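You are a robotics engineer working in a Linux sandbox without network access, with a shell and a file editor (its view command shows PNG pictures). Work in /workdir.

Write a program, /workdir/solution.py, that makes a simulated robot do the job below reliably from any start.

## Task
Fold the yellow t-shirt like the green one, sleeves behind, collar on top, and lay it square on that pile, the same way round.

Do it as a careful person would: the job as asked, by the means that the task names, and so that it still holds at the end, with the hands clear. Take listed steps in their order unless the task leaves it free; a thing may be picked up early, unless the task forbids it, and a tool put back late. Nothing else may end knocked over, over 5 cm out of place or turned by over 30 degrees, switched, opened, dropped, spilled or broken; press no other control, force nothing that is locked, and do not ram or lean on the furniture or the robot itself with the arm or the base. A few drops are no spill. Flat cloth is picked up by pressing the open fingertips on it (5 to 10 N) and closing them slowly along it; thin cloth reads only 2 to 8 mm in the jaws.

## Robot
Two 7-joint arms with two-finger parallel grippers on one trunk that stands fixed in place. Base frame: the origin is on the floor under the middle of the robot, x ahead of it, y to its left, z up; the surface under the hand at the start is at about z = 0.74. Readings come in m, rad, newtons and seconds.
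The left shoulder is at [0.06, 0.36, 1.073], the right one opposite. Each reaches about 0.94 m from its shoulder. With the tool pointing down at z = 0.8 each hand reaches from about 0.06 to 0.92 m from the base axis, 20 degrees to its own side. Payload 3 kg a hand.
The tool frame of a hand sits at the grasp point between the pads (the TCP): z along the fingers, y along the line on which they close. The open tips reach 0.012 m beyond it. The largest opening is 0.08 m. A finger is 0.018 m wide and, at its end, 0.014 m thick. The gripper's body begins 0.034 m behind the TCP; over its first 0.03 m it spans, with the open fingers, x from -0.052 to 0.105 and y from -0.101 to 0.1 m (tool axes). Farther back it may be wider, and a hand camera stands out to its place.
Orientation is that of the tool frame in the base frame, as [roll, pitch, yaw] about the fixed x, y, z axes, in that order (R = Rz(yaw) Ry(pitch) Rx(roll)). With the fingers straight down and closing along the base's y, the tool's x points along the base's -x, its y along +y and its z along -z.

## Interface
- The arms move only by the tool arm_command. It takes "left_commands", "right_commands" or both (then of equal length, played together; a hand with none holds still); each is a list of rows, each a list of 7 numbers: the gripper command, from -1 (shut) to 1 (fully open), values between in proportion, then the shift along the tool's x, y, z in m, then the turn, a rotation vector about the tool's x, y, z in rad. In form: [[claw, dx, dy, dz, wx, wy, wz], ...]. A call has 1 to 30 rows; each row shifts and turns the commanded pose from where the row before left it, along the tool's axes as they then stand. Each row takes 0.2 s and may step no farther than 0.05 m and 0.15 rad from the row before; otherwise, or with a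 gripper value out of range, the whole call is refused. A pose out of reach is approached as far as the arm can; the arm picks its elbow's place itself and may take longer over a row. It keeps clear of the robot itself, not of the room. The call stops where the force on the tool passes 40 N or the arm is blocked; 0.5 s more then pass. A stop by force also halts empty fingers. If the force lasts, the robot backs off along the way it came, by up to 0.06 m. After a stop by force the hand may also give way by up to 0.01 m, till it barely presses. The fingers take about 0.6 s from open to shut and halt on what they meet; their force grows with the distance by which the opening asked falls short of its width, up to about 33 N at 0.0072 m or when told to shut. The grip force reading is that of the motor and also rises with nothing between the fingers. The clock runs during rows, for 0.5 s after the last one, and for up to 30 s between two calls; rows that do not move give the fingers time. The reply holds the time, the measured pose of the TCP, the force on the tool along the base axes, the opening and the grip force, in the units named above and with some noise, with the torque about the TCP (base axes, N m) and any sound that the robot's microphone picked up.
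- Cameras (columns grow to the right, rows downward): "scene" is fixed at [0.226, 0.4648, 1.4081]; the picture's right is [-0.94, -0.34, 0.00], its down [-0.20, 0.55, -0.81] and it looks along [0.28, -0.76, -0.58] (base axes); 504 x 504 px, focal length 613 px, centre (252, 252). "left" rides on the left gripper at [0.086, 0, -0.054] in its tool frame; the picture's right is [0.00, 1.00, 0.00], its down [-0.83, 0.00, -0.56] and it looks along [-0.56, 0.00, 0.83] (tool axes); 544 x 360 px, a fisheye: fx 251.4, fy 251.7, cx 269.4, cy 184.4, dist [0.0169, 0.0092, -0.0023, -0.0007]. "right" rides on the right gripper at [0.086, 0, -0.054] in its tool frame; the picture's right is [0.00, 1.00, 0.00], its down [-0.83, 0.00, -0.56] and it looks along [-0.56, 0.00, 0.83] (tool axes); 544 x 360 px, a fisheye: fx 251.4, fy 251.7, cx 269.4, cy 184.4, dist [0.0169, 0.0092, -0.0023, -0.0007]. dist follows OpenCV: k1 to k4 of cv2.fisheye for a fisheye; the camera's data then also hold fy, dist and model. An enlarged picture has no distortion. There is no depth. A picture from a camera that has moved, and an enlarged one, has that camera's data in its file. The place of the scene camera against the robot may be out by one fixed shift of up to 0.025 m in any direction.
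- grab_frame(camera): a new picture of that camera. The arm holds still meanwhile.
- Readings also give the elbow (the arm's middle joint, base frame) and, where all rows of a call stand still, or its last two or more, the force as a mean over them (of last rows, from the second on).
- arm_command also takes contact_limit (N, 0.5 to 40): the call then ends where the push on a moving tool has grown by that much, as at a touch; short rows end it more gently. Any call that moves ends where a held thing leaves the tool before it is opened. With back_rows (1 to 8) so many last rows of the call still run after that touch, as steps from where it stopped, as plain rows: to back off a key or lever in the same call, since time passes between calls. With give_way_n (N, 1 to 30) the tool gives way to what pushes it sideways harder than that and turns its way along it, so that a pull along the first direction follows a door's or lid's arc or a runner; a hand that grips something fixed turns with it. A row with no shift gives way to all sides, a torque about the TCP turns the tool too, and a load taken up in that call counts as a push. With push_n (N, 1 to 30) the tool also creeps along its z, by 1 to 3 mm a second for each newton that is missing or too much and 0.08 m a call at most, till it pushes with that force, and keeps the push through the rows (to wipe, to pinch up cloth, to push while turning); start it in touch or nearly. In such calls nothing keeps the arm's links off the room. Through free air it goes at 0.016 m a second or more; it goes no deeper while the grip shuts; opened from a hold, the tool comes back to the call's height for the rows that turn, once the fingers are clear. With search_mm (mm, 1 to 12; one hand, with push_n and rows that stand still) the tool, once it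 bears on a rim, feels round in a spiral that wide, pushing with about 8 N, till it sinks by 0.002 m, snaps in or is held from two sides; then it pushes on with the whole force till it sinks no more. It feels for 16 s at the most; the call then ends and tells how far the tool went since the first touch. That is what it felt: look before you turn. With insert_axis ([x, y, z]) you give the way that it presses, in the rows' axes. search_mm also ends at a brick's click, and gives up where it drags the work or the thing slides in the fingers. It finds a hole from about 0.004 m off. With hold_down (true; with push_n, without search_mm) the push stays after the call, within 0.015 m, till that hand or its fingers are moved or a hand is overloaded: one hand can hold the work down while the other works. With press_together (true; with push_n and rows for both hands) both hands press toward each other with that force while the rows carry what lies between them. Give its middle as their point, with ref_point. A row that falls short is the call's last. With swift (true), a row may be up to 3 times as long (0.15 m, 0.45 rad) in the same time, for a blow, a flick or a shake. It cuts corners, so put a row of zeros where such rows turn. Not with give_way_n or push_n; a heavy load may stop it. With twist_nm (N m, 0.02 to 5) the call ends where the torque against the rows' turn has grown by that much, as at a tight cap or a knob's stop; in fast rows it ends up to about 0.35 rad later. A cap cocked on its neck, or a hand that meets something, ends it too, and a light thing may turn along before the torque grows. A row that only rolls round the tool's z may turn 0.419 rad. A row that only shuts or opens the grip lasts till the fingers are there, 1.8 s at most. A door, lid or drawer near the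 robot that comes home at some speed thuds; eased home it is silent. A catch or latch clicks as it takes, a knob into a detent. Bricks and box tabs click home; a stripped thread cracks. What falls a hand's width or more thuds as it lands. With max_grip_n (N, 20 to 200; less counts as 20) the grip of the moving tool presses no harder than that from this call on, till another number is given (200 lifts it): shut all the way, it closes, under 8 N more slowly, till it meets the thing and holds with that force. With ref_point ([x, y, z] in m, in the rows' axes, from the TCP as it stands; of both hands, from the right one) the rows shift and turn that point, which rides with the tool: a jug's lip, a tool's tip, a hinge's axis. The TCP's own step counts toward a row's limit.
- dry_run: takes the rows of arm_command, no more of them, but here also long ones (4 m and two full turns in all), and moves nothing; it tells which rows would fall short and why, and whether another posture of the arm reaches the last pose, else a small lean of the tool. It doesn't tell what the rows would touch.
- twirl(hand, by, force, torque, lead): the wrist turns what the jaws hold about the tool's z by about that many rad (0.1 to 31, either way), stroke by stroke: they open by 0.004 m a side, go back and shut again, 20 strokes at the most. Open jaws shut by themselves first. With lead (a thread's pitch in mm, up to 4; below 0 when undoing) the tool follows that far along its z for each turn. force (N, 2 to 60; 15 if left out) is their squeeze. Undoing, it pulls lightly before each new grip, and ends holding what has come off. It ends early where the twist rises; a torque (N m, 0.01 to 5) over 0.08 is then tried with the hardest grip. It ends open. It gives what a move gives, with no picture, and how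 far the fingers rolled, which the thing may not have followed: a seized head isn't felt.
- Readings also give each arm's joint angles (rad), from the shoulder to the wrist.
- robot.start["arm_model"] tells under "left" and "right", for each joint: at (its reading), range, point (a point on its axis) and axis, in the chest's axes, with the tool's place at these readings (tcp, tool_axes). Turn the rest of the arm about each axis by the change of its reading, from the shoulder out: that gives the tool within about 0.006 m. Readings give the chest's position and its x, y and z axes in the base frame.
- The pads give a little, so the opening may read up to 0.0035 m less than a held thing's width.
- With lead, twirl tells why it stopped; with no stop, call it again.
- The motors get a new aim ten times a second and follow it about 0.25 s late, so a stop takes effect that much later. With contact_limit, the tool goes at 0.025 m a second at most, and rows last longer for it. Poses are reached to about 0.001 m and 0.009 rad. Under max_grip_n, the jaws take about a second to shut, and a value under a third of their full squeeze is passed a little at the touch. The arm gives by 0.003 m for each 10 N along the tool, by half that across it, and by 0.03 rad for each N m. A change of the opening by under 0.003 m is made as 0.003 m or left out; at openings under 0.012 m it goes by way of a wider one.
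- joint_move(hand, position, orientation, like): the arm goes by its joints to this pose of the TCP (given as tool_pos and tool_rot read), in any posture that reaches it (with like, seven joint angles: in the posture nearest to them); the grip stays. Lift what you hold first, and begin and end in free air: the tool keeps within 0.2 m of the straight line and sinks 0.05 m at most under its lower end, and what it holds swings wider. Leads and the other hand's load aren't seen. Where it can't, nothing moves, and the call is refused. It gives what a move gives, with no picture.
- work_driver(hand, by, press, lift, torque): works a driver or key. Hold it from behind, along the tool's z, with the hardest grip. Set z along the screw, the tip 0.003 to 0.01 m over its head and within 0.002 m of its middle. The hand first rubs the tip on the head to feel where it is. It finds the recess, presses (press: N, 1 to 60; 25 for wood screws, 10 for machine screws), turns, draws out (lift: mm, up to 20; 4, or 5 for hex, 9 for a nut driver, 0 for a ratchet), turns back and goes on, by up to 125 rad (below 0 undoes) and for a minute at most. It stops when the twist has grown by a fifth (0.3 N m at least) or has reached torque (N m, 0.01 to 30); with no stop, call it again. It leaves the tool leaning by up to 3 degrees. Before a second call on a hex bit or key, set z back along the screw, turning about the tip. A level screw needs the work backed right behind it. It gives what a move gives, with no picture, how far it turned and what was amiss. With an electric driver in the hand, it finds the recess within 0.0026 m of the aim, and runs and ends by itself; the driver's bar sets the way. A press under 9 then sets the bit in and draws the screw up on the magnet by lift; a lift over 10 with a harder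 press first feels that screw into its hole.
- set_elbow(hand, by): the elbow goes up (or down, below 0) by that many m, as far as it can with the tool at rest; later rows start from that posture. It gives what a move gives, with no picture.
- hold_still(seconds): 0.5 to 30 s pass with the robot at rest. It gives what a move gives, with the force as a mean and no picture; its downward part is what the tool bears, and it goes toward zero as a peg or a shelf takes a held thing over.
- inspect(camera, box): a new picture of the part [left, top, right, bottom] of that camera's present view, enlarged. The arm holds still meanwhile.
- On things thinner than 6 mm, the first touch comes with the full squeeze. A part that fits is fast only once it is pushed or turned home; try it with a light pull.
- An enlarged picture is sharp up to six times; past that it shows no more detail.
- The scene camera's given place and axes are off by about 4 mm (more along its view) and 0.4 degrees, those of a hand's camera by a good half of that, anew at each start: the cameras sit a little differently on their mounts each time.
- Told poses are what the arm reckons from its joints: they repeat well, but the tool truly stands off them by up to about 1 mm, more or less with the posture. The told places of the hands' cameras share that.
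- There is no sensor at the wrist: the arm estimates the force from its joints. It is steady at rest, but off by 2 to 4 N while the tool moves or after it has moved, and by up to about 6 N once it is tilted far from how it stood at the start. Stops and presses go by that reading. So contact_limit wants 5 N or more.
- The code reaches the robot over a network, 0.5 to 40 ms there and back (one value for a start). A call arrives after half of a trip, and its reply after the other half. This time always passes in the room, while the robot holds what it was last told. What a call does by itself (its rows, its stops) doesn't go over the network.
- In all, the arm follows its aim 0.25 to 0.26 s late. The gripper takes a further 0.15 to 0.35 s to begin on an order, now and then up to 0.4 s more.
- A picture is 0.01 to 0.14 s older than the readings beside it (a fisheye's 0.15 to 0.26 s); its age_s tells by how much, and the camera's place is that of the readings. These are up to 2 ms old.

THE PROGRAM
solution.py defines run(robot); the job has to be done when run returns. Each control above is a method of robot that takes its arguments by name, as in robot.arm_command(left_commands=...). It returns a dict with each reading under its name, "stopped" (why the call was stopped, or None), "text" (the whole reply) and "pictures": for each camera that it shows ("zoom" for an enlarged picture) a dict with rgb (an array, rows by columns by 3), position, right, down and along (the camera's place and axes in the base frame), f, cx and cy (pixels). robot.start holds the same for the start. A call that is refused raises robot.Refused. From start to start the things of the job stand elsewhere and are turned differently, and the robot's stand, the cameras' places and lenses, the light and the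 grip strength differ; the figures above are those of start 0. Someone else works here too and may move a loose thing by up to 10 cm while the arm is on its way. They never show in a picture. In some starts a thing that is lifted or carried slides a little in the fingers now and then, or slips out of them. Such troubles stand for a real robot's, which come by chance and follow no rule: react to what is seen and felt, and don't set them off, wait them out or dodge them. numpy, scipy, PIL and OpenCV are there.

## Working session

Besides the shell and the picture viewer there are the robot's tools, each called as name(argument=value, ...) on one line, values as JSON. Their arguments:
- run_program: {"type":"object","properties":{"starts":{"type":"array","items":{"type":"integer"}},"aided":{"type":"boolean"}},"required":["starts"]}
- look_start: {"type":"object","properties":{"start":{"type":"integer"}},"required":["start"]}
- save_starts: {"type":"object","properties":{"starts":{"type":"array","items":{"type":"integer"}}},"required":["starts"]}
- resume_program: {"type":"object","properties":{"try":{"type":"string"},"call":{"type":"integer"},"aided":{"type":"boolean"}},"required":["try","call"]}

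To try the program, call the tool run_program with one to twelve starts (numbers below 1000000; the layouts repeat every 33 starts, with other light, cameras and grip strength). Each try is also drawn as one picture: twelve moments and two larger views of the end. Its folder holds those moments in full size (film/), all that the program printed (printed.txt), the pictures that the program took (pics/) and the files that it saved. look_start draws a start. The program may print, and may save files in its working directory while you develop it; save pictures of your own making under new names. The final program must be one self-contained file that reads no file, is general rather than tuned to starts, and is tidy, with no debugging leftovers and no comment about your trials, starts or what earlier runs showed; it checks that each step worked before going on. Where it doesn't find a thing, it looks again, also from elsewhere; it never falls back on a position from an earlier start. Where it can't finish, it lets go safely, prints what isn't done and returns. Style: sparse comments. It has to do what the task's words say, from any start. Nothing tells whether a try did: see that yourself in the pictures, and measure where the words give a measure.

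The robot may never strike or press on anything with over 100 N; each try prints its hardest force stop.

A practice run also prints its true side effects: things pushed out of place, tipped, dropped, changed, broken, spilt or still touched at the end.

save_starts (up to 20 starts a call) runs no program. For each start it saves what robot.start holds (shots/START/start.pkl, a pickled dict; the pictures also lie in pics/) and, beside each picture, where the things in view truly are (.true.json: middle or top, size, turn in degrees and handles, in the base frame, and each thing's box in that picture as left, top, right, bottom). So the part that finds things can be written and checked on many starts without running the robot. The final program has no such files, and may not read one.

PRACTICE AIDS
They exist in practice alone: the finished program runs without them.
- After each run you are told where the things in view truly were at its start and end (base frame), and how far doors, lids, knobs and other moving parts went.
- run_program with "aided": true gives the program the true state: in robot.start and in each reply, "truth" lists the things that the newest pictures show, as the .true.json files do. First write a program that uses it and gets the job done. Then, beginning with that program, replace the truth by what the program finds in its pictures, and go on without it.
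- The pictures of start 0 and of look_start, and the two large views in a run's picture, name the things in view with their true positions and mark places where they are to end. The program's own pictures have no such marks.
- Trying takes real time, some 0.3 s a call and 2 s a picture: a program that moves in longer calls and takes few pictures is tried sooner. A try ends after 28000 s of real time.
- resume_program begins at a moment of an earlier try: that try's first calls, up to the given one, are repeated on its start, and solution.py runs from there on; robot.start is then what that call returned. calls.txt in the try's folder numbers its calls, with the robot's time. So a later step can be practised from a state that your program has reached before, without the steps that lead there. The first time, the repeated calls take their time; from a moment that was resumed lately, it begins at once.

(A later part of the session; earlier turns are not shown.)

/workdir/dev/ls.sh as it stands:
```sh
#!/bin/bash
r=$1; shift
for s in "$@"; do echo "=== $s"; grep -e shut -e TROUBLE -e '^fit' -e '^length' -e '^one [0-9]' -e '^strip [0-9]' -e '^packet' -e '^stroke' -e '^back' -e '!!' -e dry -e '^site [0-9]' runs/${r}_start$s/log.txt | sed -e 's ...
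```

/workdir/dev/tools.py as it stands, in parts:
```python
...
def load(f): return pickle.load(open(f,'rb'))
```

```bash
cd /workdir && W=260 bash dev/ls.sh 033 106; tail -40 runs/033_start106/log.txt | cut -c1-330; ls runs/033_start106 | head -80
```

```text
=== 106
site 0.284 -0.584 0.418 [0.546, -0.44] [0.554, -0.105]
fit top 0.27 [0.629, -0.099] 174.765 hem -0.176 172.381 off [-0.259, -0.01] area 0.03 bs [1012.0, 0.0] front False smooth False
 shut* t=17.3/185 | l [0.601 -0.134 0.76 ] w0.0036
length 0.233
 shut t=38.6/391 | l [0.418 0.119 0.756] w0.0046
length 0.343
 shut* t=60.3/599 | l [0.488 0.002 0.755] w0.0043
length 0.36
 shut* t=84.5/812 | l [0.401 -0.005 0.753] w0.004
length 0.44
 shut* t=101.6/1046 | l [0.482 0.33 0.775] w0.004 | r [0.481 -0.095 0.754] w0.0033
fit top 0.819 [0.505, -0.056] 36.941 hem 0.344 0.38 off [-0.197, -0.04] area 0.091 bs [466.0, 1.0] front False smooth False
 shut t=125.8/1240 | l [0.474 0.069 0.755] w0.0043 | r [0.618 -0.122 0.755] w0.0036
fit top 0.537 [0.766, -0.099] 137.52 hem 0.597 140.476 off [0.002, -0.006] area 0.135 bs [59.0, 0.0] front True smooth True
 shut t=154.4/1444 | l [0.425 0.115 0.756] w0.005 | r [0.684 -0.125 0.755] w0.0043
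one 0.518 [0.531, -0.093] 90.033 sides [0.087, 0.084, 0.082, 0.084, 0.084] bs 0.0 1.72
 shut* t=185.2/1600 | l [0.617 0.306 0.755] w0.004 | r [0.615 -0.05 0.755] w0.004
strip 0.637 [0.539, -0.096] 90.764 widths [0.163, 0.159, 0.161, 0.167, 0.171] bs 0.0 0.0
stroke [0.552, -0.536] [-0.101, 0.995] 0.121 -69.86
strip 0.635 [0.539, -0.095] 90.738 widths [0.163, 0.159, 0.161, 0.165, 0.171] bs 0.0 0.0
 shut* t=235.5/1812 | l [0.594 0.144 0.76 ] w0.0073 | r [0.481 0.143 0.758] w0.0073
packet edges [[0.0, 0.007], [0.017, 0.004]] size [0.007, 0.021] sticking 0.02 bare/green 0.0 0.0
TROUBLE the shirt does not lie square on the pile
fit top 0.3 [0.563, -0.405] 117.086 hem 0.095 118.665 off [-0.242, -0.033] area 0.04 bs [910.0, 0.0] front False smooth False
 shut* t=281.7/2182 | l [0.621 -0.317 0.8 ] w0.0
 dry left hand would fall short: row 4, 5, 6, 7 (row 4: joint 2, 4 at its end (1 is at the shoulder); short by 0.0 m and 0.105 rad; another posture of the arm reaches the last pose)
 !! [array([0.621, -0.317, 0.88 ])] ['stops so far: 1, the hardest at 43 N', 'stopped in row 3 (left hand): the force on the tool passed its limit at 43 N (the readings are from after the stop); the commanded pose is now the measured one']
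TROUBLE stopped in row 3 (left hand): the force on the tool passed its limit at 43 N (the readings are from after the stop); the commanded pose is now the measured one
 dry left hand would fall short: row 2 (row 2: joint 2, 4 at its end (1 is at the shoulder); short by 0.001 m and 0.087 rad; another posture of the arm reaches the last pose)
 dry left hand would fall short: row 1 (row 1: joint 2, 4 at its end (1 is at the shoulder); short by 0.029 m and 0.035 rad; another posture of the arm reaches the last pose)
 dry left hand would fall short: row 1, 2, 3 (row 1: joint 2, 4 at its end (1 is at the shoulder); short by 0.007 m and 0.209 rad; no clear posture reaches the last pose from here)
 !! [array([0.656, -0.313, 0.814]), array([0.303, -0.299, 1.211])] ['left hand out of reach, approached as far as the arm can: row 1 (row 1: joint 2, 4 at its end (1 is at the shoulder); short by 0.007 m and 0.209 rad)', 'stops so far: 2, the hardest at 43 N',
 dry left hand would fall short: row 1, 3, 4, 5, 6, 7, 8, 9, 10, 11, 12, 13, 14, 15 (row 1: joint 2, 4 at its end (1 is at the shoulder); short by 0.039 m and 0.017 rad; another posture of the arm reaches 
 !! [array([0.5 , 0.22, 1.12])] ['left hand out of reach, approached as far as the arm can: row 1 (row 1: joint 2, 4 at its end (1 is at the shoulder); short by 0.039 m and 0.017 rad)', 'stops so far: 2, the hardest at 43 N']
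 dry left hand would fall short: row 1, 3, 4, 5, 6, 7, 8, 9, 10, 11, 12, 13, 14, 15 (row 1: joint 2, 4 at its end (1 is at the shoulder); short by 0.039 m and 0.017 rad; another posture of the arm reaches 
 !! [array([0.5 , 0.22, 1.12])] ['left hand out of reach, approached as far as the arm can: row 1 (row 1: joint 2, 4 at its end (1 is at the shoulder); short by 0.039 m and 0.017 rad)', 'stops so far: 2, the hardest at 43 N']
 dry left hand would fall short: row 1, 2, 3, 4, 5, 6, 7 (row 1: joint 2, 4 at its end (1 is at the shoulder); short by 0.065 m and 0.367 rad; another posture of the arm reaches the last pose)
 !! [array([0.511, -0.038, 1.17 ]), array([0.511, -0.378, 1.17 ])] ['left hand out of reach, approached as far as the arm can: row 1 (row 1: joint 2, 4 at its end (1 is at the shoulder); short by 0.065 m and 0.367 rad)', 'stops so far: 2, the hardest at 43 N']
TROUBLE a pose was out of reach
 dry left hand would fall short: row 1 (row 1: joint 2, 4 at its end (1 is at the shoulder); short by 0.0 m and 0.087 rad; another posture of the arm reaches the last pose)
 dry left hand would fall short: row 1 (row 1: joint 2, 4 at its end (1 is at the shoulder); short by 0.03 m and 0.017 rad; another posture of the arm reaches the last pose)
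 dry left hand would fall short: row 1, 2, 3, 4 (row 1: joint 2, 4 at its end (1 is at the shoulder); short by 0.006 m and 0.209 rad; no clear posture reaches the last pose from here)
 dry left hand would fall short: row 1, 3, 4, 5, 6, 7, 8, 9, 10, 11, 12, 13, 14, 15 (row 1: joint 2, 4 at its end (1 is at the shoulder); short by 0.039 m and 0.017 rad; another posture of the arm reaches 
 !! [array([0.5 , 0.22, 1.12])] ['left hand out of reach, approached as far as the arm can: row 1 (row 1: joint 2, 4 at its end (1 is at the shoulder); short by 0.039 m and 0.017 rad)', 'stops so far: 2, the hardest at 43 N']
 dry left hand would fall short: row 1, 3, 4, 5, 6, 7, 8, 9, 10, 11, 12, 13, 14, 15 (row 1: joint 2, 4 at its end (1 is at the shoulder); short by 0.039 m and 0.017 rad; another posture of the arm reaches 
 !! [array([0.5 , 0.22, 1.12])] ['left hand out of reach, approached as far as the arm can: row 1 (row 1: joint 2, 4 at its end (1 is at the shoulder); short by 0.039 m and 0.017 rad)', 'stops so far: 2, the hardest at 43 N']
 dry left hand would fall short: row 1, 2, 3, 4, 5, 6, 7 (row 1: joint 2, 4 at its end (1 is at the shoulder); short by 0.065 m and 0.367 rad; another posture of the arm reaches the last pose)
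 !! [array([0.511, -0.038, 1.17 ]), array([0.511, -0.378, 1.17 ])] ['left hand out of reach, approached as far as the arm can: row 1 (row 1: joint 2, 4 at its end (1 is at the shoulder); short by 0.065 m and 0.367 rad)', 'stops so far: 2, the hardest at 43 N']
TROUBLE a pose was out of reach
 dry left hand would fall short: row 1 (row 1: joint 2, 4 at its end (1 is at the shoulder); short by 0.0 m and 0.087 rad; another posture of the arm reaches the last pose)
 dry left hand would fall short: row 1 (row 1: joint 2, 4 at its end (1 is at the shoulder); short by 0.03 m and 0.035 rad; another posture of the arm reaches the last pose)
 dry left hand would fall short: row 1, 2, 3, 4 (row 1: joint 2, 4 at its end (1 is at the shoulder); short by 0.006 m and 0.209 rad; no clear posture reaches the last pose from here)
 dry left hand would fall short: row 1, 3, 4, 5, 6, 7, 8, 9, 10, 11, 12, 13, 14, 15 (row 1: joint 2, 4 at its end (1 is at the shoulder); short by 0.039 m and 0.017 rad; another posture of the arm reaches 
 !! [array([0.5 , 0.22, 1.12])] ['left hand out of reach, approached as far as the arm can: row 1 (row 1: joint 2, 4 at its end (1 is at the shoulder); short by 0.039 m and 0.017 rad)', 'stops so far: 2, the hardest at 43 N']
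 dry left hand would fall short: row 1, 3, 4, 5, 6, 7, 8, 9, 10, 11, 12, 13, 14, 15 (row 1: joint 2, 4 at its end (1 is at the shoulder); short by 0.039 m and 0.017 rad; another posture of the arm reaches 
 !! [array([0.5 , 0.22, 1.12])] ['left hand out of reach, approached as far as the arm can: row 1 (row 1: joint 2, 4 at its end (1 is at the shoulder); short by 0.039 m and 0.017 rad)', 'stops so far: 2, the hardest at 43 N']
 dry left hand would fall short: row 1, 2, 3, 4, 5, 6, 7 (row 1: joint 2, 4 at its end (1 is at the shoulder); short by 0.065 m and 0.367 rad; another posture of the arm reaches the last pose)
 !! [array([0.511, -0.038, 1.17 ]), array([0.511, -0.378, 1.17 ])] ['left hand out of reach, approached as far as the arm can: row 1 (row 1: joint 2, 4 at its end (1 is at the shoulder); short by 0.065 m and 0.367 rad)', 'stops so far: 2, the hardest at 43 N']
TROUBLE a pose was out of reach
 dry left hand would fall short: row 1 (row 1: joint 2, 4 at its end (1 is at the shoulder); short by 0.0 m and 0.087 rad; another posture of the arm reaches the last pose)
 dry left hand would fall short: row 1 (row 1: joint 2, 4 at its end (1 is at the shoulder); short by 0.03 m and 0.035 rad; another posture of the arm reaches the last pose)
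 dry left hand would fall short: row 1, 2, 3, 4 (row 1: joint 2, 4 at its end (1 is at the shoulder); short by 0.006 m and 0.209 rad; no clear posture reaches the last pose from here)
 dry left hand would fall short: row 1, 3, 4, 5, 6, 7, 8, 9, 10, 11, 12, 13, 14, 15 (row 1: joint 2, 4 at its end (1 is at the shoulder); short by 0.039 m and 0.017 rad; another posture of the arm reaches 
 !! [array([0.5 , 0.22, 1.12])] ['left hand out of reach, approached as far as the arm can: row 1 (row 1: joint 2, 4 at its end (1 is at the shoulder); short by 0.039 m and 0.017 rad)', 'stops so far: 2, the hardest at 43 N']
 dry left hand would fall short: row 1, 3, 4, 5, 6, 7, 8, 9, 10, 11, 12, 13, 14, 15 (row 1: joint 2, 4 at its end (1 is at the shoulder); short by 0.039 m and 0.017 rad; another posture of the arm reaches 
 !! [array([0.5 , 0.22, 1.12])] ['left hand out of reach, approached as far as the arm can: row 1 (row 1: joint 2, 4 at its end (1 is at the shoulder); short by 0.039 m and 0.017 rad)', 'stops so far: 2, the hardest at 43 N']
 dry left hand would fall short: row 1, 2, 3, 4, 5, 6, 7 (row 1: joint 2, 4 at its end (1 is at the shoulder); short by 0.065 m and 0.367 rad; another posture of the arm reaches the last pose)
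 !! [array([0.511, -0.038, 1.17 ]), array([0.511, -0.378, 1.17 ])] ['left hand out of reach, approached as far as the arm can: row 1 (row 1: joint 2, 4 at its end (1 is at the shoulder); short by 0.065 m and 0.367 rad)', 'stops so far: 2, the hardest at 43 N']
TROUBLE a pose was out of reach
 dry left hand would fall short: row 1 (row 1: joint 2, 4 at its end (1 is at the shoulder); short by 0.0 m and 0.087 rad; another posture of the arm reaches the last pose)
 dry left hand would fall short: row 1 (row 1: joint 2, 4 at its end (1 is at the shoulder); short by 0.03 m and 0.035 rad; another posture of the arm reaches the last pose)
 dry left hand would fall short: row 1, 2, 3, 4 (row 1: joint 2, 4 at its end (1 is at the shoulder); short by 0.006 m and 0.209 rad; no clear posture reaches the last pose from here)
 dry left hand would fall short: row 1, 3, 4, 5, 6, 7, 8, 9, 10, 11, 12, 13, 14, 15 (row 1: joint 2, 4 at its end (1 is at the shoulder); short by 0.039 m and 0.017 rad; another posture of the arm reaches 
 !! [array([0.5 , 0.22, 1.12])] ['left hand out of reach, approached as far as the arm can: row 1 (row 1: joint 2, 4 at its end (1 is at the shoulder); short by 0.039 m and 0.017 rad)', 'stops so far: 2, the hardest at 43 N']
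 dry left hand would fall short: row 1, 3, 4, 5, 6, 7, 8, 9, 10, 11, 12, 13, 14, 15 (row 1: joint 2, 4 at its end (1 is at the shoulder); short by 0.039 m and 0.017 rad; another posture of the arm reaches 
 !! [array([0.5 , 0.22, 1.12])] ['left hand out of reach, approached as far as the arm can: row 1 (row 1: joint 2, 4 at its end (1 is at the shoulder); short by 0.039 m and 0.017 rad)', 'stops so far: 2, the hardest at 43 N']
 dry left hand would fall short: row 1, 2, 3, 4, 5, 6, 7 (row 1: joint 2, 4 at its end (1 is at the shoulder); short by 0.065 m and 0.367 rad; another posture of the arm reaches the last pose)
 !! [array([0.511, -0.038, 1.17 ]), array([0.511, -0.378, 1.17 ])] ['left hand out of reach, approached as far as the arm can: row 1 (row 1: joint 2, 4 at its end (1 is at the shoulder); short by 0.065 m and 0.367 rad)', 'stops so far: 2, the hardest at 43 N']
TROUBLE a pose was out of reach
 dry left hand would fall short: row 1 (row 1: joint 2, 4 at its end (1 is at the shoulder); short by 0.0 m and 0.087 rad; another posture of the arm reaches the last pose)
 dry left hand would fall short: row 1 (row 1: joint 2, 4 at its end (1 is at the shoulder); short by 0.03 m and 0.035 rad; another posture of the arm reaches the last pose)
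 dry left hand would fall short: row 1, 2, 3, 4 (row 1: joint 2, 4 at its end (1 is at the shoulder); short by 0.006 m and 0.209 rad; no clear posture reaches the last pose from here)
 dry left hand would fall short: row 1, 3, 4, 5, 6, 7, 8, 9, 10, 11, 12, 13, 14, 15 (row 1: joint 2, 4 at its end (1 is at the shoulder); short by 0.039 m and 0.017 rad; another posture of the arm reaches 
 !! [array([0.5 , 0.22, 1.12])] ['left hand out of reach, approached as far as the arm can: row 1 (row 1: joint 2, 4 at its end (1 is at the shoulder); short by 0.039 m and 0.017 rad)', 'stops so far: 2, the hardest at 43 N']
 dry left hand would fall short: row 1, 3, 4, 5, 6, 7, 8, 9, 10, 11, 12, 13, 14, 15 (row 1: joint 2, 4 at its end (1 is at the shoulder); short by 0.039 m and 0.017 rad; another posture of the arm reaches 
 !! [array([0.5 , 0.22, 1.12])] ['left hand out of reach, approached as far as the arm can: row 1 (row 1: joint 2, 4 at its end (1 is at the shoulder); short by 0.039 m and 0.017 rad)', 'stops so far: 2, the hardest at 43 N']
 dry left hand would fall short: row 1, 2, 3, 4, 5, 6, 7 (row 1: joint 2, 4 at its end (1 is at the shoulder); short by 0.066 m and 0.367 rad; another posture of the arm reaches the last pose)
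 !! [array([0.511, -0.038, 1.17 ]), array([0.511, -0.378, 1.17 ])] ['left hand out of reach, approached as far as the arm can: row 1 (row 1: joint 2, 4 at its end (1 is at the shoulder); short by 0.066 m and 0.367 rad)', 'stops so far: 2, the hardest at 43 N']
TROUBLE a pose was out of reach
 dry left hand would fall short: row 1 (row 1: joint 2, 4 at its end (1 is at the shoulder); short by 0.0 m and 0.087 rad; another posture of the arm reaches the last pose)
 dry left hand would fall short: row 1 (row 1: joint 2, 4 at its end (1 is at the shoulder); short by 0.03 m and 0.035 rad; another posture of the arm reaches the last pose)
 dry left hand would fall short: row 1, 2, 3, 4 (row 1: joint 2, 4 at its end (1 is at the shoulder); short by 0.006 m and 0.209 rad; no clear posture reaches the last pose from here)
 dry left hand would fall short: row 1, 3, 4, 5, 6, 7, 8, 9, 10, 11, 12, 13, 14, 15 (row 1: joint 2, 4 at its end (1 is at the shoulder); short by 0.039 m and 0.017 rad; another posture of the arm reaches 
 !! [array([0.5 , 0.22, 1.12])] ['left hand out of reach, approached as far as the arm can: row 1 (row 1: joint 2, 4 at its end (1 is at the shoulder); short by 0.039 m and 0.017 rad)', 'stops so far: 2, the hardest at 43 N']
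 dry left hand would fall short: row 1, 3, 4, 5, 6, 7, 8, 9, 10, 11, 12, 13, 14, 15 (row 1: joint 2, 4 at its end (1 is at the shoulder); short by 0.039 m and 0.017 rad; another posture of the arm reaches 
< truncated lines 97-127 >
... rad)', 'stops so far: 2, the hardest at 43 N']
 dry left hand would fall short: row 1, 2, 3, 4, 5, 6, 7 (row 1: joint 2, 4 at its end (1 is at the shoulder); short by 0.065 m and 0.367 rad; another posture of the arm reaches the last pose)
 !! [array([0.511, -0.038, 1.17 ]), array([0.511, -0.378, 1.17 ])] ['left hand out of reach, approached as far as the arm can: row 1 (row 1: joint 2, 4 at its end (1 is at the shoulder); short by 0.065 m and 0.367 rad)', 'stops so far: 2, the hardest at 43 N']
TROUBLE a pose was out of reach
 dry left hand would fall short: row 1 (row 1: joint 2, 4 at its end (1 is at the shoulder); short by 0.0 m and 0.087 rad; another posture of the arm reaches the last pose)
 dry left hand would fall short: row 1 (row 1: joint 2, 4 at its end (1 is at the shoulder); short by 0.03 m and 0.035 rad; another posture of the arm reaches the last pose)
 dry left hand would fall short: row 1, 2, 3, 4 (row 1: joint 2, 4 at its end (1 is at the shoulder); short by 0.006 m and 0.209 rad; no clear posture reaches the last pose from here)
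 dry left hand would fall short: row 1, 3, 4, 5, 6, 7, 8, 9, 10, 11, 12, 13, 14, 15 (row 1: joint 2, 4 at its end (1 is at the shoulder); short by 0.039 m and 0.017 rad; another posture of the arm reaches 
 !! [array([0.5 , 0.22, 1.12])] ['left hand out of reach, approached as far as the arm can: row 1 (row 1: joint 2, 4 at its end (1 is at the shoulder); short by 0.039 m and 0.017 rad)', 'stops so far: 2, the hardest at 43 N']
 dry left hand would fall short: row 1, 3, 4, 5, 6, 7, 8, 9, 10, 11, 12, 13, 14, 15 (row 1: joint 2, 4 at its end (1 is at the shoulder); short by 0.039 m and 0.017 rad; another posture of the arm reaches 
 !! [array([0.5 , 0.22, 1.12])] ['left hand out of reach, approached as far as the arm can: row 1 (row 1: joint 2, 4 at its end (1 is at the shoulder); short by 0.039 m and 0.017 rad)', 'stops so far: 2, the hardest at 43 N']
 dry left hand would fall short: row 1, 2, 3, 4, 5, 6, 7 (row 1: joint 2, 4 at its end (1 is at the shoulder); short by 0.065 m and 0.367 rad; another posture of the arm reaches the last pose)
 !! [array([0.511, -0.038, 1.17 ]), array([0.511, -0.378, 1.17 ])] ['left hand out of reach, approached as far as the arm can: row 1 (row 1: joint 2, 4 at its end (1 is at the shoulder); short by 0.065 m and 0.367 rad)', 'stops so far: 2, the hardest at 43 N']
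TROUBLE a pose was out of reach
 dry left hand would fall short: row 1 (row 1: joint 2, 4 at its end (1 is at the shoulder); short by 0.0 m and 0.087 rad; another posture of the arm reaches the last pose)
 dry left hand would fall short: row 1 (row 1: joint 2, 4 at its end (1 is at the shoulder); short by 0.03 m and 0.017 rad; another posture of the arm reaches the last pose)
 dry left hand would fall short: row 1, 2, 3, 4 (row 1: joint 2, 4 at its end (1 is at the shoulder); short by 0.007 m and 0.209 rad; no clear posture reaches the last pose from here)
 dry left hand would fall short: row 1, 3, 4, 5, 6, 7, 8, 9, 10, 11, 12, 13, 14, 15 (row 1: joint 2, 4 at its end (1 is at the shoulder); short by 0.039 m and 0.017 rad; another posture of the arm reaches 
 !! [array([0.5 , 0.22, 1.12])] ['left hand out of reach, approached as far as the arm can: row 1 (row 1: joint 2, 4 at its end (1 is at the shoulder); short by 0.039 m and 0.017 rad)', 'stops so far: 2, the hardest at 43 N']
 dry left hand would fall short: row 1, 3, 4, 5, 6, 7, 8, 9, 10, 11, 12, 13, 14, 15 (row 1: joint 2, 4 at its end (1 is at the shoulder); short by 0.039 m and 0.017 rad; another posture of the arm reaches 
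 !! [array([0.5 , 0.22, 1.12])] ['left hand out of reach, approached as far as the arm can: row 1 (row 1: joint 2, 4 at its end (1 is at the shoulder); short by 0.039 m and 0.017 rad)', 'stops so far: 2, the hardest at 43 N']
 dry left hand would fall short: row 1, 2, 3, 4, 5, 6, 7 (row 1: joint 2, 4 at its end (1 is at the shoulder); short by 0.065 m and 0.367 rad; another posture of the arm reaches the last pose)
 !! [array([0.511, -0.038, 1.17 ]), array([0.511, -0.378, 1.17 ])] ['left hand out of reach, approached as far as the arm can: row 1 (row 1: joint 2, 4 at its end (1 is at the shoulder); short by 0.065 m and 0.367 rad)', 'stops so far: 2, the hardest at 43 N']
TROUBLE a pose was out of reach
 dry left hand would fall short: row 1 (row 1: joint 2, 4 at its end (1 is at the shoulder); short by 0.0 m and 0.087 rad; another posture of the arm reaches the last pose)
 dry left hand would fall short: row 1 (row 1: joint 2, 4 at its end (1 is at the shoulder); short by 0.03 m and 0.017 rad; another posture of the arm reaches the last pose)
 dry left hand would fall short: row 1, 2, 3, 4 (row 1: joint 2, 4 at its end (1 is at the shoulder); short by 0.006 m and 0.209 rad; no clear posture reaches the last pose from here)
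 dry left hand would fall short: row 1, 3, 4, 5, 6, 7, 8, 9, 10, 11, 12, 13, 14, 15 (row 1: joint 2, 4 at its end (1 is at the shoulder); short by 0.039 m and 0.017 rad; another posture of the arm reaches 
 !! [array([0.5 , 0.22, 1.12])] ['left hand out of reach, approached as far as the arm can: row 1 (row 1: joint 2, 4 at its end (1 is at the shoulder); short by 0.039 m and 0.017 rad)', 'stops so far: 2, the hardest at 43 N']
 dry left hand would fall short: row 1, 3, 4, 5, 6, 7, 8, 9, 10, 11, 12, 13, 14, 15 (row 1: joint 2, 4 at its end (1 is at the shoulder); short by 0.039 m and 0.017 rad; another posture of the arm reaches 
 !! [array([0.5 , 0.22, 1.12])] ['left hand out of reach, approached as far as the arm can: row 1 (row 1: joint 2, 4 at its end (1 is at the shoulder); short by 0.039 m and 0.017 rad)', 'stops so far: 2, the hardest at 43 N']
stroke [0.486, -0.194] [0.238, -0.971] 0.119 -64.773
 dry right hand would fall short: row 5, 6, 7 (row 5: the arm would meet the other arm; short by 0.028 m and 0.192 rad; no clear posture reaches the last pose from here)
 dry left hand would fall short: row 1 (row 1: joint 2, 4 at its end (1 is at the shoulder); short by 0.0 m and 0.087 rad; another posture of the arm reaches the last pose)
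 dry left hand would fall short: row 1 (row 1: joint 2, 4 at its end (1 is at the shoulder); short by 0.03 m and 0.035 rad; another posture of the arm reaches the last pose)
 dry left hand would fall short: row 1, 2, 3, 4 (row 1: joint 2, 4 at its end (1 is at the shoulder); short by 0.007 m and 0.209 rad; no clear posture reaches the last pose from here)
 dry left hand would fall short: row 1, 3, 4, 5, 6, 7, 8, 9, 10, 11, 12, 13, 14, 15 (row 1: joint 2, 4 at its end (1 is at the shoulder); short by 0.039 m and 0.017 rad; another posture of the arm reaches 
 !! [array([0.5 , 0.22, 1.12])] ['left hand out of reach, approached as far as the arm can: row 1 (row 1: joint 2, 4 at its end (1 is at the shoulder); short by 0.039 m and 0.017 rad)', 'stops so far: 2, the hardest at 43 N']
 dry left hand would fall short: row 1, 3, 4, 5, 6, 7, 8, 9, 10, 11, 12, 13, 14, 15 (row 1: joint 2, 4 at its end (1 is at the shoulder); short by 0.039 m and 0.017 rad; another posture of the arm reaches 
 !! [array([0.5 , 0.22, 1.12])] ['left hand out of reach, approached as far as the arm can: row 1 (row 1: joint 2, 4 at its end (1 is at the shoulder); short by 0.039 m and 0.017 rad)', 'stops so far: 2, the hardest at 43 N']
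   !! [array([ 0.511, -0.038,  1.17 ]), array([ 0.511, -0.378,  1.17 ])] ['left hand out of reach, approached as far as the arm can: row 1 (row 1: joint 2, 4 at its end (1 is at the shoulder); short by 0.065 m and 0.367 rad)', 'stops so far: 2, the hardest at 43 N']
trouble t=401.3/3519 | l [ 0.628 -0.312  0.822] F[-0.8, 0.1, 3.0] w0.0799 | r [ 0.356 -0.312  1.152] F[-0.2, 1.0, -0.5] w0.0795 el -0.36 arm -0.479
TROUBLE a pose was out of reach
   dry left hand would fall short: row 1 (row 1: joint 2, 4 at its end (1 is at the shoulder); short by 0.0 m and 0.087 rad; another posture of the arm reaches the last pose)
   dry left hand would fall short: row 1 (row 1: joint 2, 4 at its end (1 is at the shoulder); short by 0.03 m and 0.017 rad; another posture of the arm reaches the last pose)
   dry left hand would fall short: row 1, 2, 3, 4 (row 1: joint 2, 4 at its end (1 is at the shoulder); short by 0.007 m and 0.209 rad; no clear posture reaches the last pose from here)
   dry left hand would fall short: row 1, 3, 4, 5, 6, 7, 8, 9, 10, 11, 12, 13, 14, 15 (row 1: joint 2, 4 at its end (1 is at the shoulder); short by 0.039 m and 0.017 rad; another posture of the arm reaches 
   !! [array([0.5 , 0.22, 1.12])] ['left hand out of reach, approached as far as the arm can: row 1 (row 1: joint 2, 4 at its end (1 is at the shoulder); short by 0.039 m and 0.017 rad)', 'stops so far: 2, the hardest at 43 N']
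trouble t=405.0/3550 | l [ 0.628 -0.312  0.822] F[-0.6, -0.2, 3.9] w0.0399 | r [ 0.349 -0.311  1.19 ] F[-0.8, -0.9, 0.5] w0.0396 el -0.36 arm -0.48
   dry left hand would fall short: row 1, 3, 4, 5, 6, 7, 8, 9, 10, 11, 12, 13, 14, 15 (row 1: joint 2, 4 at its end (1 is at the shoulder); short by 0.039 m and 0.017 rad; another posture of the arm reaches 
   !! [array([0.5 , 0.22, 1.12])] ['left hand out of reach, approached as far as the arm can: row 1 (row 1: joint 2, 4 at its end (1 is at the shoulder); short by 0.039 m and 0.017 rad)', 'stops so far: 2, the hardest at 43 N']
trouble t=407.8/3573 | l [ 0.628 -0.312  0.822] F[-1.3, 0.3, 3.7] w0.0399 | r [ 0.5  -0.22  1.12] F[-1.8, -1.2, 1.0] w0.0396 el -0.34 arm -0.46
   swing [0.03, -0.939, 0.138, 2.637, 0.11, 1.438, -0.401]
   dry left hand would fall short: row 1, 2, 3, 4, 5, 6, 7 (row 1: joint 2, 4 at its end (1 is at the shoulder); short by 0.065 m and 0.367 rad; another posture of the arm reaches the last pose)
   !! [array([ 0.511, -0.038,  1.17 ]), array([ 0.511, -0.378,  1.17 ])] ['left hand out of reach, approached as far as the arm can: row 1 (row 1: joint 2, 4 at its end (1 is at the shoulder); short by 0.065 m and 0.367 rad)', 'stops so far: 2, the hardest at 43 N']
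trouble t=412.0/3604 | l [ 0.628 -0.312  0.822] F[-1.5, 0.0, 3.0] w0.0799 | r [ 0.356 -0.311  1.152] F[0.9, 1.4, -0.1] w0.0795 el -0.36 arm -0.483
TROUBLE a pose was out of reach
   dry left hand would fall short: row 1 (row 1: joint 2, 4 at its end (1 is at the shoulder); short by 0.0 m and 0.087 rad; another posture of the arm reaches the last pose)
   dry left hand would fall short: row 1 (row 1: joint 2, 4 at its end (1 is at the shoulder); short by 0.03 m and 0.017 rad; another posture of the arm reaches the last pose)
   dry left hand would fall short: row 1, 2, 3, 4 (row 1: joint 2, 4 at its end (1 is at the shoulder); short by 0.006 m and 0.209 rad; no clear posture reaches the last pose from here)
   dry left hand would fall short: row 1, 3, 4, 5, 6, 7, 8, 9, 10, 11, 12, 13, 14, 15 (row 1: joint 2, 4 at its end (1 is at the shoulder); short by 0.039 m and 0.017 rad; another posture of the arm reaches 
   !! [array([0.5 , 0.22, 1.12])] ['left hand out of reach, approached as far as the arm can: row 1 (row 1: joint 2, 4 at its end (1 is at the shoulder); short by 0.039 m and 0.017 rad)', 'stops so far: 2, the hardest at 43 N']
trouble t=415.7/3633 | l [ 0.628 -0.312  0.822] F[-1.5, 0.7, 4.8] w0.0399 | r [ 0.35  -0.311  1.19 ] F[-0.1, -0.6, -0.4] w0.0396 el -0.36 arm -0.483
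   dry left hand would fall short: row 1, 3, 4, 5, 6, 7, 8, 9, 10, 11, 12, 13, 14, 15 (row 1: joint 2, 4 at its end (1 is at the shoulder); short by 0.039 m and 0.017 rad; another posture of the arm reaches 
   !! [array([0.5 , 0.22, 1.12])] ['left hand out of reach, approached as far as the arm can: row 1 (row 1: joint 2, 4 at its end (1 is at the shoulder); short by 0.039 m and 0.017 rad)', 'stops so far: 2, the hardest at 43 N']
trouble t=418.4/3656 | l [ 0.628 -0.312  0.822] F[-2.3, 0.3, 4.6] w0.0399 | r [ 0.5   -0.219  1.119] F[-0.7, -0.8, 0.4] w0.0396 el -0.34 arm -0.459
   swing [0.016, -0.937, 0.147, 2.634, 0.117, 1.442, -0.415]
stroke [0.486, -0.194] [0.238, -0.971] 0.119 -64.773
   dry right hand would fall short: row 5, 6, 7 (row 5: the arm would meet the other arm; short by 0.028 m and 0.192 rad; no clear posture reaches the last pose from here)
   dry left hand would fall short: row 1 (row 1: joint 2, 4 at its end (1 is at the shoulder); short by 0.0 m and 0.087 rad; another posture of the arm reaches the last pose)
   dry left hand would fall short: row 1 (row 1: joint 2, 4 at its end (1 is at the shoulder); short by 0.03 m and 0.035 rad; another posture of the arm reaches the last pose)
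   dry left hand would fall short: row 1, 2, 3, 4 (row 1: joint 2, 4 at its end (1 is at the shoulder); short by 0.007 m and 0.209 rad; no clear posture reaches the last pose from here)
   dry left hand would fall short: row 1, 3, 4, 5, 6, 7, 8, 9, 10, 11, 12, 13, 14, 15 (row 1: joint 2, 4 at its end (1 is at the shoulder); short by 0.039 m and 0.017 rad; another posture of the arm reaches 
   !! [array([0.5 , 0.22, 1.12])] ['left hand out of reach, approached as far as the arm can: row 1 (row 1: joint 2, 4 at its end (1 is at the shoulder); short by 0.039 m and 0.017 rad)', 'stops so far: 2, the hardest at 43 N']
trouble t=424.4/3704 | l [ 0.628 -0.312  0.822] F[-2.4, 1.5, 4.1] w0.0399 | r [ 0.323 -0.3    1.187] F[-0.5, 0.0, -1.5] w0.0396 el -0.35 arm -0.472
   dry left hand would fall short: row 1, 3, 4, 5, 6, 7, 8, 9, 10, 11, 12, 13, 14, 15 (row 1: joint 2, 4 at its end (1 is at the shoulder); short by 0.039 m and 0.017 rad; another posture of the arm reaches 
   !! [array([0.5 , 0.22, 1.12])] ['left hand out of reach, approached as far as the arm can: row 1 (row 1: joint 2, 4 at its end (1 is at the shoulder); short by 0.039 m and 0.017 rad)', 'stops so far: 2, the hardest at 43 N']
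trouble t=427.0/3725 | l [ 0.628 -0.312  0.822] F[-1.5, 0.4, 3.3] w0.0399 | r [ 0.5  -0.22  1.12] F[0.1, -0.9, 0.1] w0.0396 el -0.34 arm -0.454
   swing [-0.005, -0.942, 0.161, 2.635, 0.131, 1.44, -0.422]
end t=429.8/3744 | l [ 0.628 -0.312  0.822] F[-1.0, 0.1, 5.1] w0.0399 | r [ 0.33 -0.3   1.15] F[0.1, 0.2, -0.2] w0.0396 el -0.35 arm -0.465
calls.txt
film
film.png
log.txt
pics
printed.txt
solution.py
v001_site_l.pkl
v002_site_r.pkl
v003_pile_r.pkl
v004_pile_rz.pkl
v005_flat_l.pkl
v006_flat_r.pkl
v007_flat_lz.pkl
v008_flat_rz.pkl
v009_trail_r.pkl
v010_trail_rz.pkl
v011_trail_r.pkl
v012_trail_rz.pkl
v013_trail_r.pkl
v014_trail_rz.pkl
v015_trail_r.pkl
v016_trail_rz.pkl
v017_flat_l.pkl
v018_flat_r.pkl
v019_flat_lz.pkl
v020_flat_rz.pkl
v021_flat_l.pkl
v022_flat_r.pkl
v023_flat_lz.pkl
v024_flat_rz.pkl
v025_one_l.pkl
v026_one_r.pkl
v027_one_lz.pkl
v028_one_rz.pkl
v029_strip_l.pkl
v030_strip_r.pkl
v031_strip_lz.pkl
v032_strip_rz.pkl
v033_pile_r.pkl
v034_pile_rz.pkl
v035_pile_r.pkl
v036_pile_rz.pkl
v037_strip_l.pkl
v038_strip_r.pkl
v039_strip_lz.pkl
v040_strip_rz.pkl
v041_lower_r.pkl
v042_lower_l.pkl
v043_upper_l.pkl
v044_upper_r.pkl
v045_pile_r.pkl
v046_pile_rz.pkl
v047_flat_l.pkl
v048_flat_r.pkl
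v049_flat_lz.pkl
v050_flat_rz.pkl
```

```bash
cd /workdir && python3 dev/pkv.py 033 99 100 101 103 104 106 108 109 111 115 120 122
```

```text
/workdir/dev/pkv.py:17: SyntaxWarning: invalid escape sequence '\d'
  cv2.putText(im,st+' stick '+re.search('sticking ([-\d.]+)',pk.group())[1],(3,14),0,0.55,(255,255,255),2); ims.append(im)
```

View /workdir/dev/m1.png

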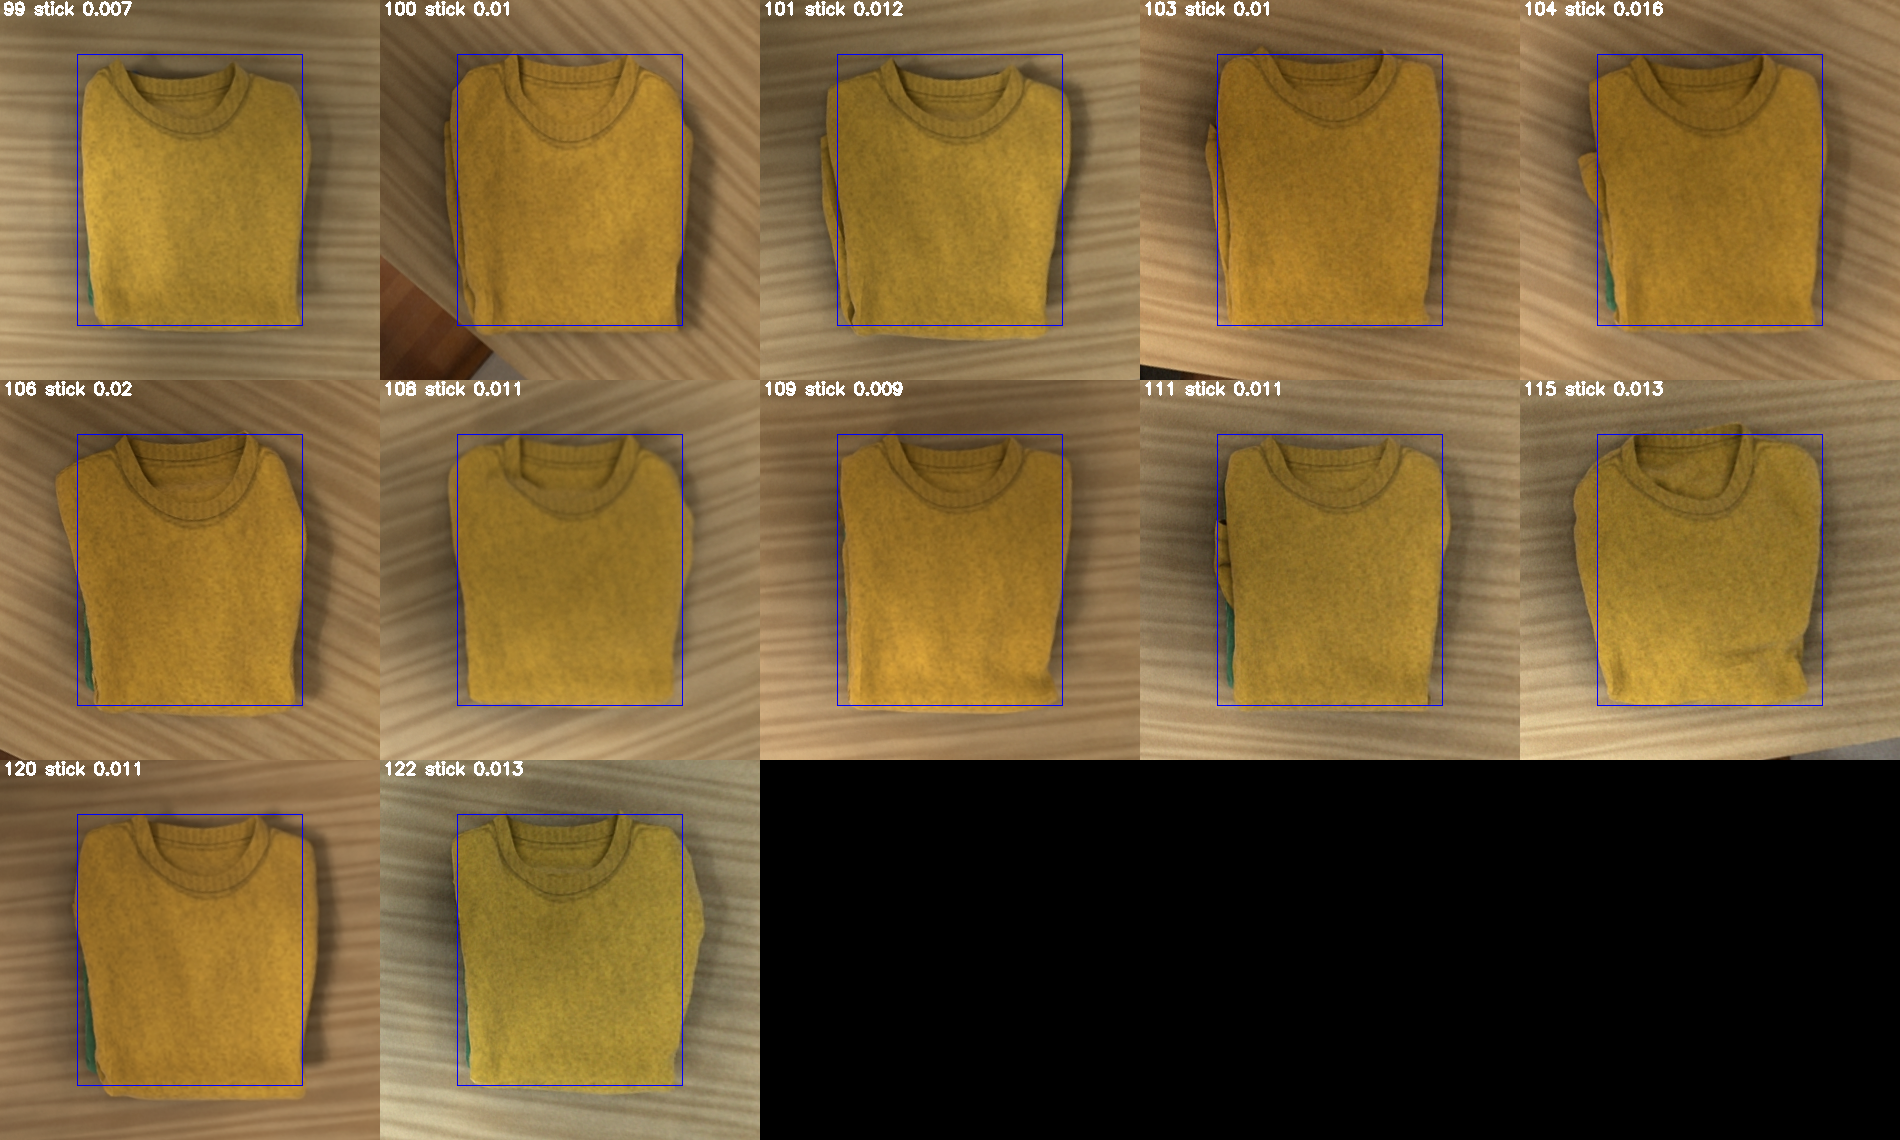

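```bash
cd /workdir && for s in 100 101 104 111 122; do echo "== $s"; grep -B2 -A1 '!!' runs/033_start$s/log.txt | cut -c1-300; done; echo; grep -n -A3 'fit top 0.3 ' runs/033_start106/log.txt | cut -c1-250; head -3 runs/033_start106/calls.txt | cut -c1-300; python3 - <<'E'
import pickle
s=pickle.load(open('/workdir/shots/0/start.pkl','rb'))
print(s['arm_model']['left'])
E
```

```text
== 100
   neck 0.035 -0.007
one 0.614 [0.545, -0.101] 89.259 sides [0.084, 0.083, 0.082, 0.083, 0.086] bare/stray cm2 0.0 2.0
   !! [array([0.636, 0.296, 0.753]), array([ 0.637, -0.061,  0.753])] ['stops so far: 1, the hardest at 40 N', 'stopped in row 7 (left hand): the force on the tool passed its limit at 40 N (the readings are from after the stop); the commanded pose is now the measured one']
trouble t=176.6/1490 | l [0.636 0.296 0.755] F[-1.7, -0.5, 4.3] w0.0362 | r [ 0.638 -0.062  0.755] F[0.0, -0.2, 1.0] w0.0362 el -0.19 arm -0.32
== 101
length 0.448
  near t=149.3/1310 | l [0.479 0.298 0.776] F[0.4, -0.1, 0.0] w0.0036 | r [ 0.39  -0.125  0.752] F[-0.3, -2.1, -0.1] w0.0414 el -0.27 arm -0.471
   !! nip stopped in row 3 (right hand): the force on the tool passed its limit at 40 N (the readings are from after the stop); the commanded pose is now the measured one ['stops so far: 1, the hardest at 40 N', 'stopped in row 3 (right hand): the force on the tool passed its limit at 40 N (the read
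  shut* t=156.4/1373 | l [0.479 0.298 0.776] F[0.6, -0.8, 0.4] w0.0036 | r [ 0.391 -0.125  0.752] F[0.3, -2.0, -0.5] w0.0034 el -0.27 arm -0.376
== 104
   swing [0.019, -0.937, 0.14, 2.634, 0.112, 1.443, -0.414]
  near t=165.9/1335 | l [0.571 0.03  0.753] F[2.0, 0.5, -1.3] w0.0416 | r [ 0.33  -0.302  1.151] F[-0.1, -0.8, 1.6] w0.0798 el -0.35 arm -0.472
   !! nip stopped in row 3 (left hand): the force on the tool passed its limit at 40 N (the readings are from after the stop); the commanded pose is now the measured one ['stops so far: 1, the hardest at 40 N', 'stopped in row 3 (left hand): the force on the tool passed its limit at 40 N (the readin
  shut* t=172.8/1374 | l [0.571 0.03  0.752] F[1.3, 0.0, -0.6] w0.0036 | r [ 0.33  -0.302  1.151] F[-0.4, -0.7, 1.8] w0.0798 el -0.35 arm -0.472
== 111
  spots [[0.238, -0.056], [0.238, 0.058]]
  near t=329.4/2481 | l [0.585 0.142 0.759] F[0.0, -1.8, 5.3] w0.0636 | r [0.471 0.141 0.758] F[0.6, -1.3, 6.6] w0.0638 el -0.13 arm -0.265
   !! nip stopped in row 6 (right hand): the held thing left the tool; the commanded pose is now the measured one ['stopped in row 6 (right hand): the held thing left the tool; the commanded pose is now the measured one']
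  shut t=347.7/2675 | l [0.586 0.141 0.76 ] F[0.4, -1.8, 4.5] w0.0073 | r [0.471 0.142 0.758] F[2.0, 0.5, 3.0] w0.0076 el -0.13 arm -0.224
== 122
   swing [0.021, -0.939, 0.143, 2.635, 0.115, 1.438, -0.407]
  near t=79.1/755 | l [0.505 0.12  0.754] F[-0.6, 0.7, 0.0] w0.042 | r [ 0.33 -0.3   1.15] F[-1.1, 0.5, 0.4] w0.0799 el -0.35 arm -0.472
   !! nip stopped in row 4 (left hand): the force on the tool passed its limit at 40 N (the readings are from after the stop); the commanded pose is now the measured one ['stops so far: 1, the hardest at 40 N', 'stopped in row 4 (left hand): the force on the tool passed its limit at 40 N (the readin
  shut* t=82.0/795 | l [0.505 0.12  0.752] F[0.6, 0.5, 0.3] w0.0038 | r [ 0.33 -0.3   1.15] F[-0.5, 0.8, -0.6] w0.0799 el -0.35 arm -0.472

84:fit top 0.3 [0.563, -0.405] 117.086 hem 0.095 118.665 off [-0.242, -0.033] area 0.04 bare/stray [910.0, 0.0] front False smooth False
85-   swing [0.019, -0.937, 0.141, 2.635, 0.119, 1.438, -0.412]
86-  near t=274.4/2076 | l [ 0.614 -0.309  0.812] F[-2.6, 1.8, -0.6] w0.0416 | r [ 0.33 -0.3   1.15] F[-0.3, 0.4, 0.1] w0.0795 el -0.35 arm -0.472
87-  shut* t=281.7/2182 | l [ 0.621 -0.317  0.8  ] F[-2.0, 1.9, 5.0] w0.0 | r [ 0.33 -0.3   1.15] F[-0.4, 0.4, 0.2] w0.0795 el -0.35 arm -0.471
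1 0.1 s dry_run
2 2.0 s arm_command
3 2.0 s grab_frame
{'at': [0.36425, -0.05044, 0.08447, 2.056, 0.00471, 1.13621, 0.44698], 'range': [[-2.86234, 2.86234], [-1.72788, 1.72788], [-2.86234, 2.86234], [0.10472, 3.03687], [-2.86234, 2.86234], [-0.57596, 3.12414], [-3.64774, 2.07694]], 'point': [[0.06, 0.36, 0.0], [0.06, 0.36, 0.0], [0.0451, 0.3657, 0.3156], [0.1193, 0.3299, 0.3197], [0.4646, 0.1642, 0.2328], [0.4646, 0.1642, 0.2328], [0.544, 0.1262, 0.1258]], 'axis': [[0.0, 0.0, -1.0], [0.3562, 0.9344, 0.0], [0.0472, -0.018, -0.9987], [0.4336, 0.9011, 0.0043], [-0.818, 0.3916, 0.4213], [0.4318, 0.902, 0.0], [0.0002, -0.0001, 1.0]], 'slides': [False, False, False, False, False, False, False], 'tcp': [0.544, 0.1262, 0.0258], 'tool_axes': [[-1.0, -0.0005, 0.0002], [-0.0005, 1.0, 0.0001], [-0.0002, 0.0001, -1.0]]}
```

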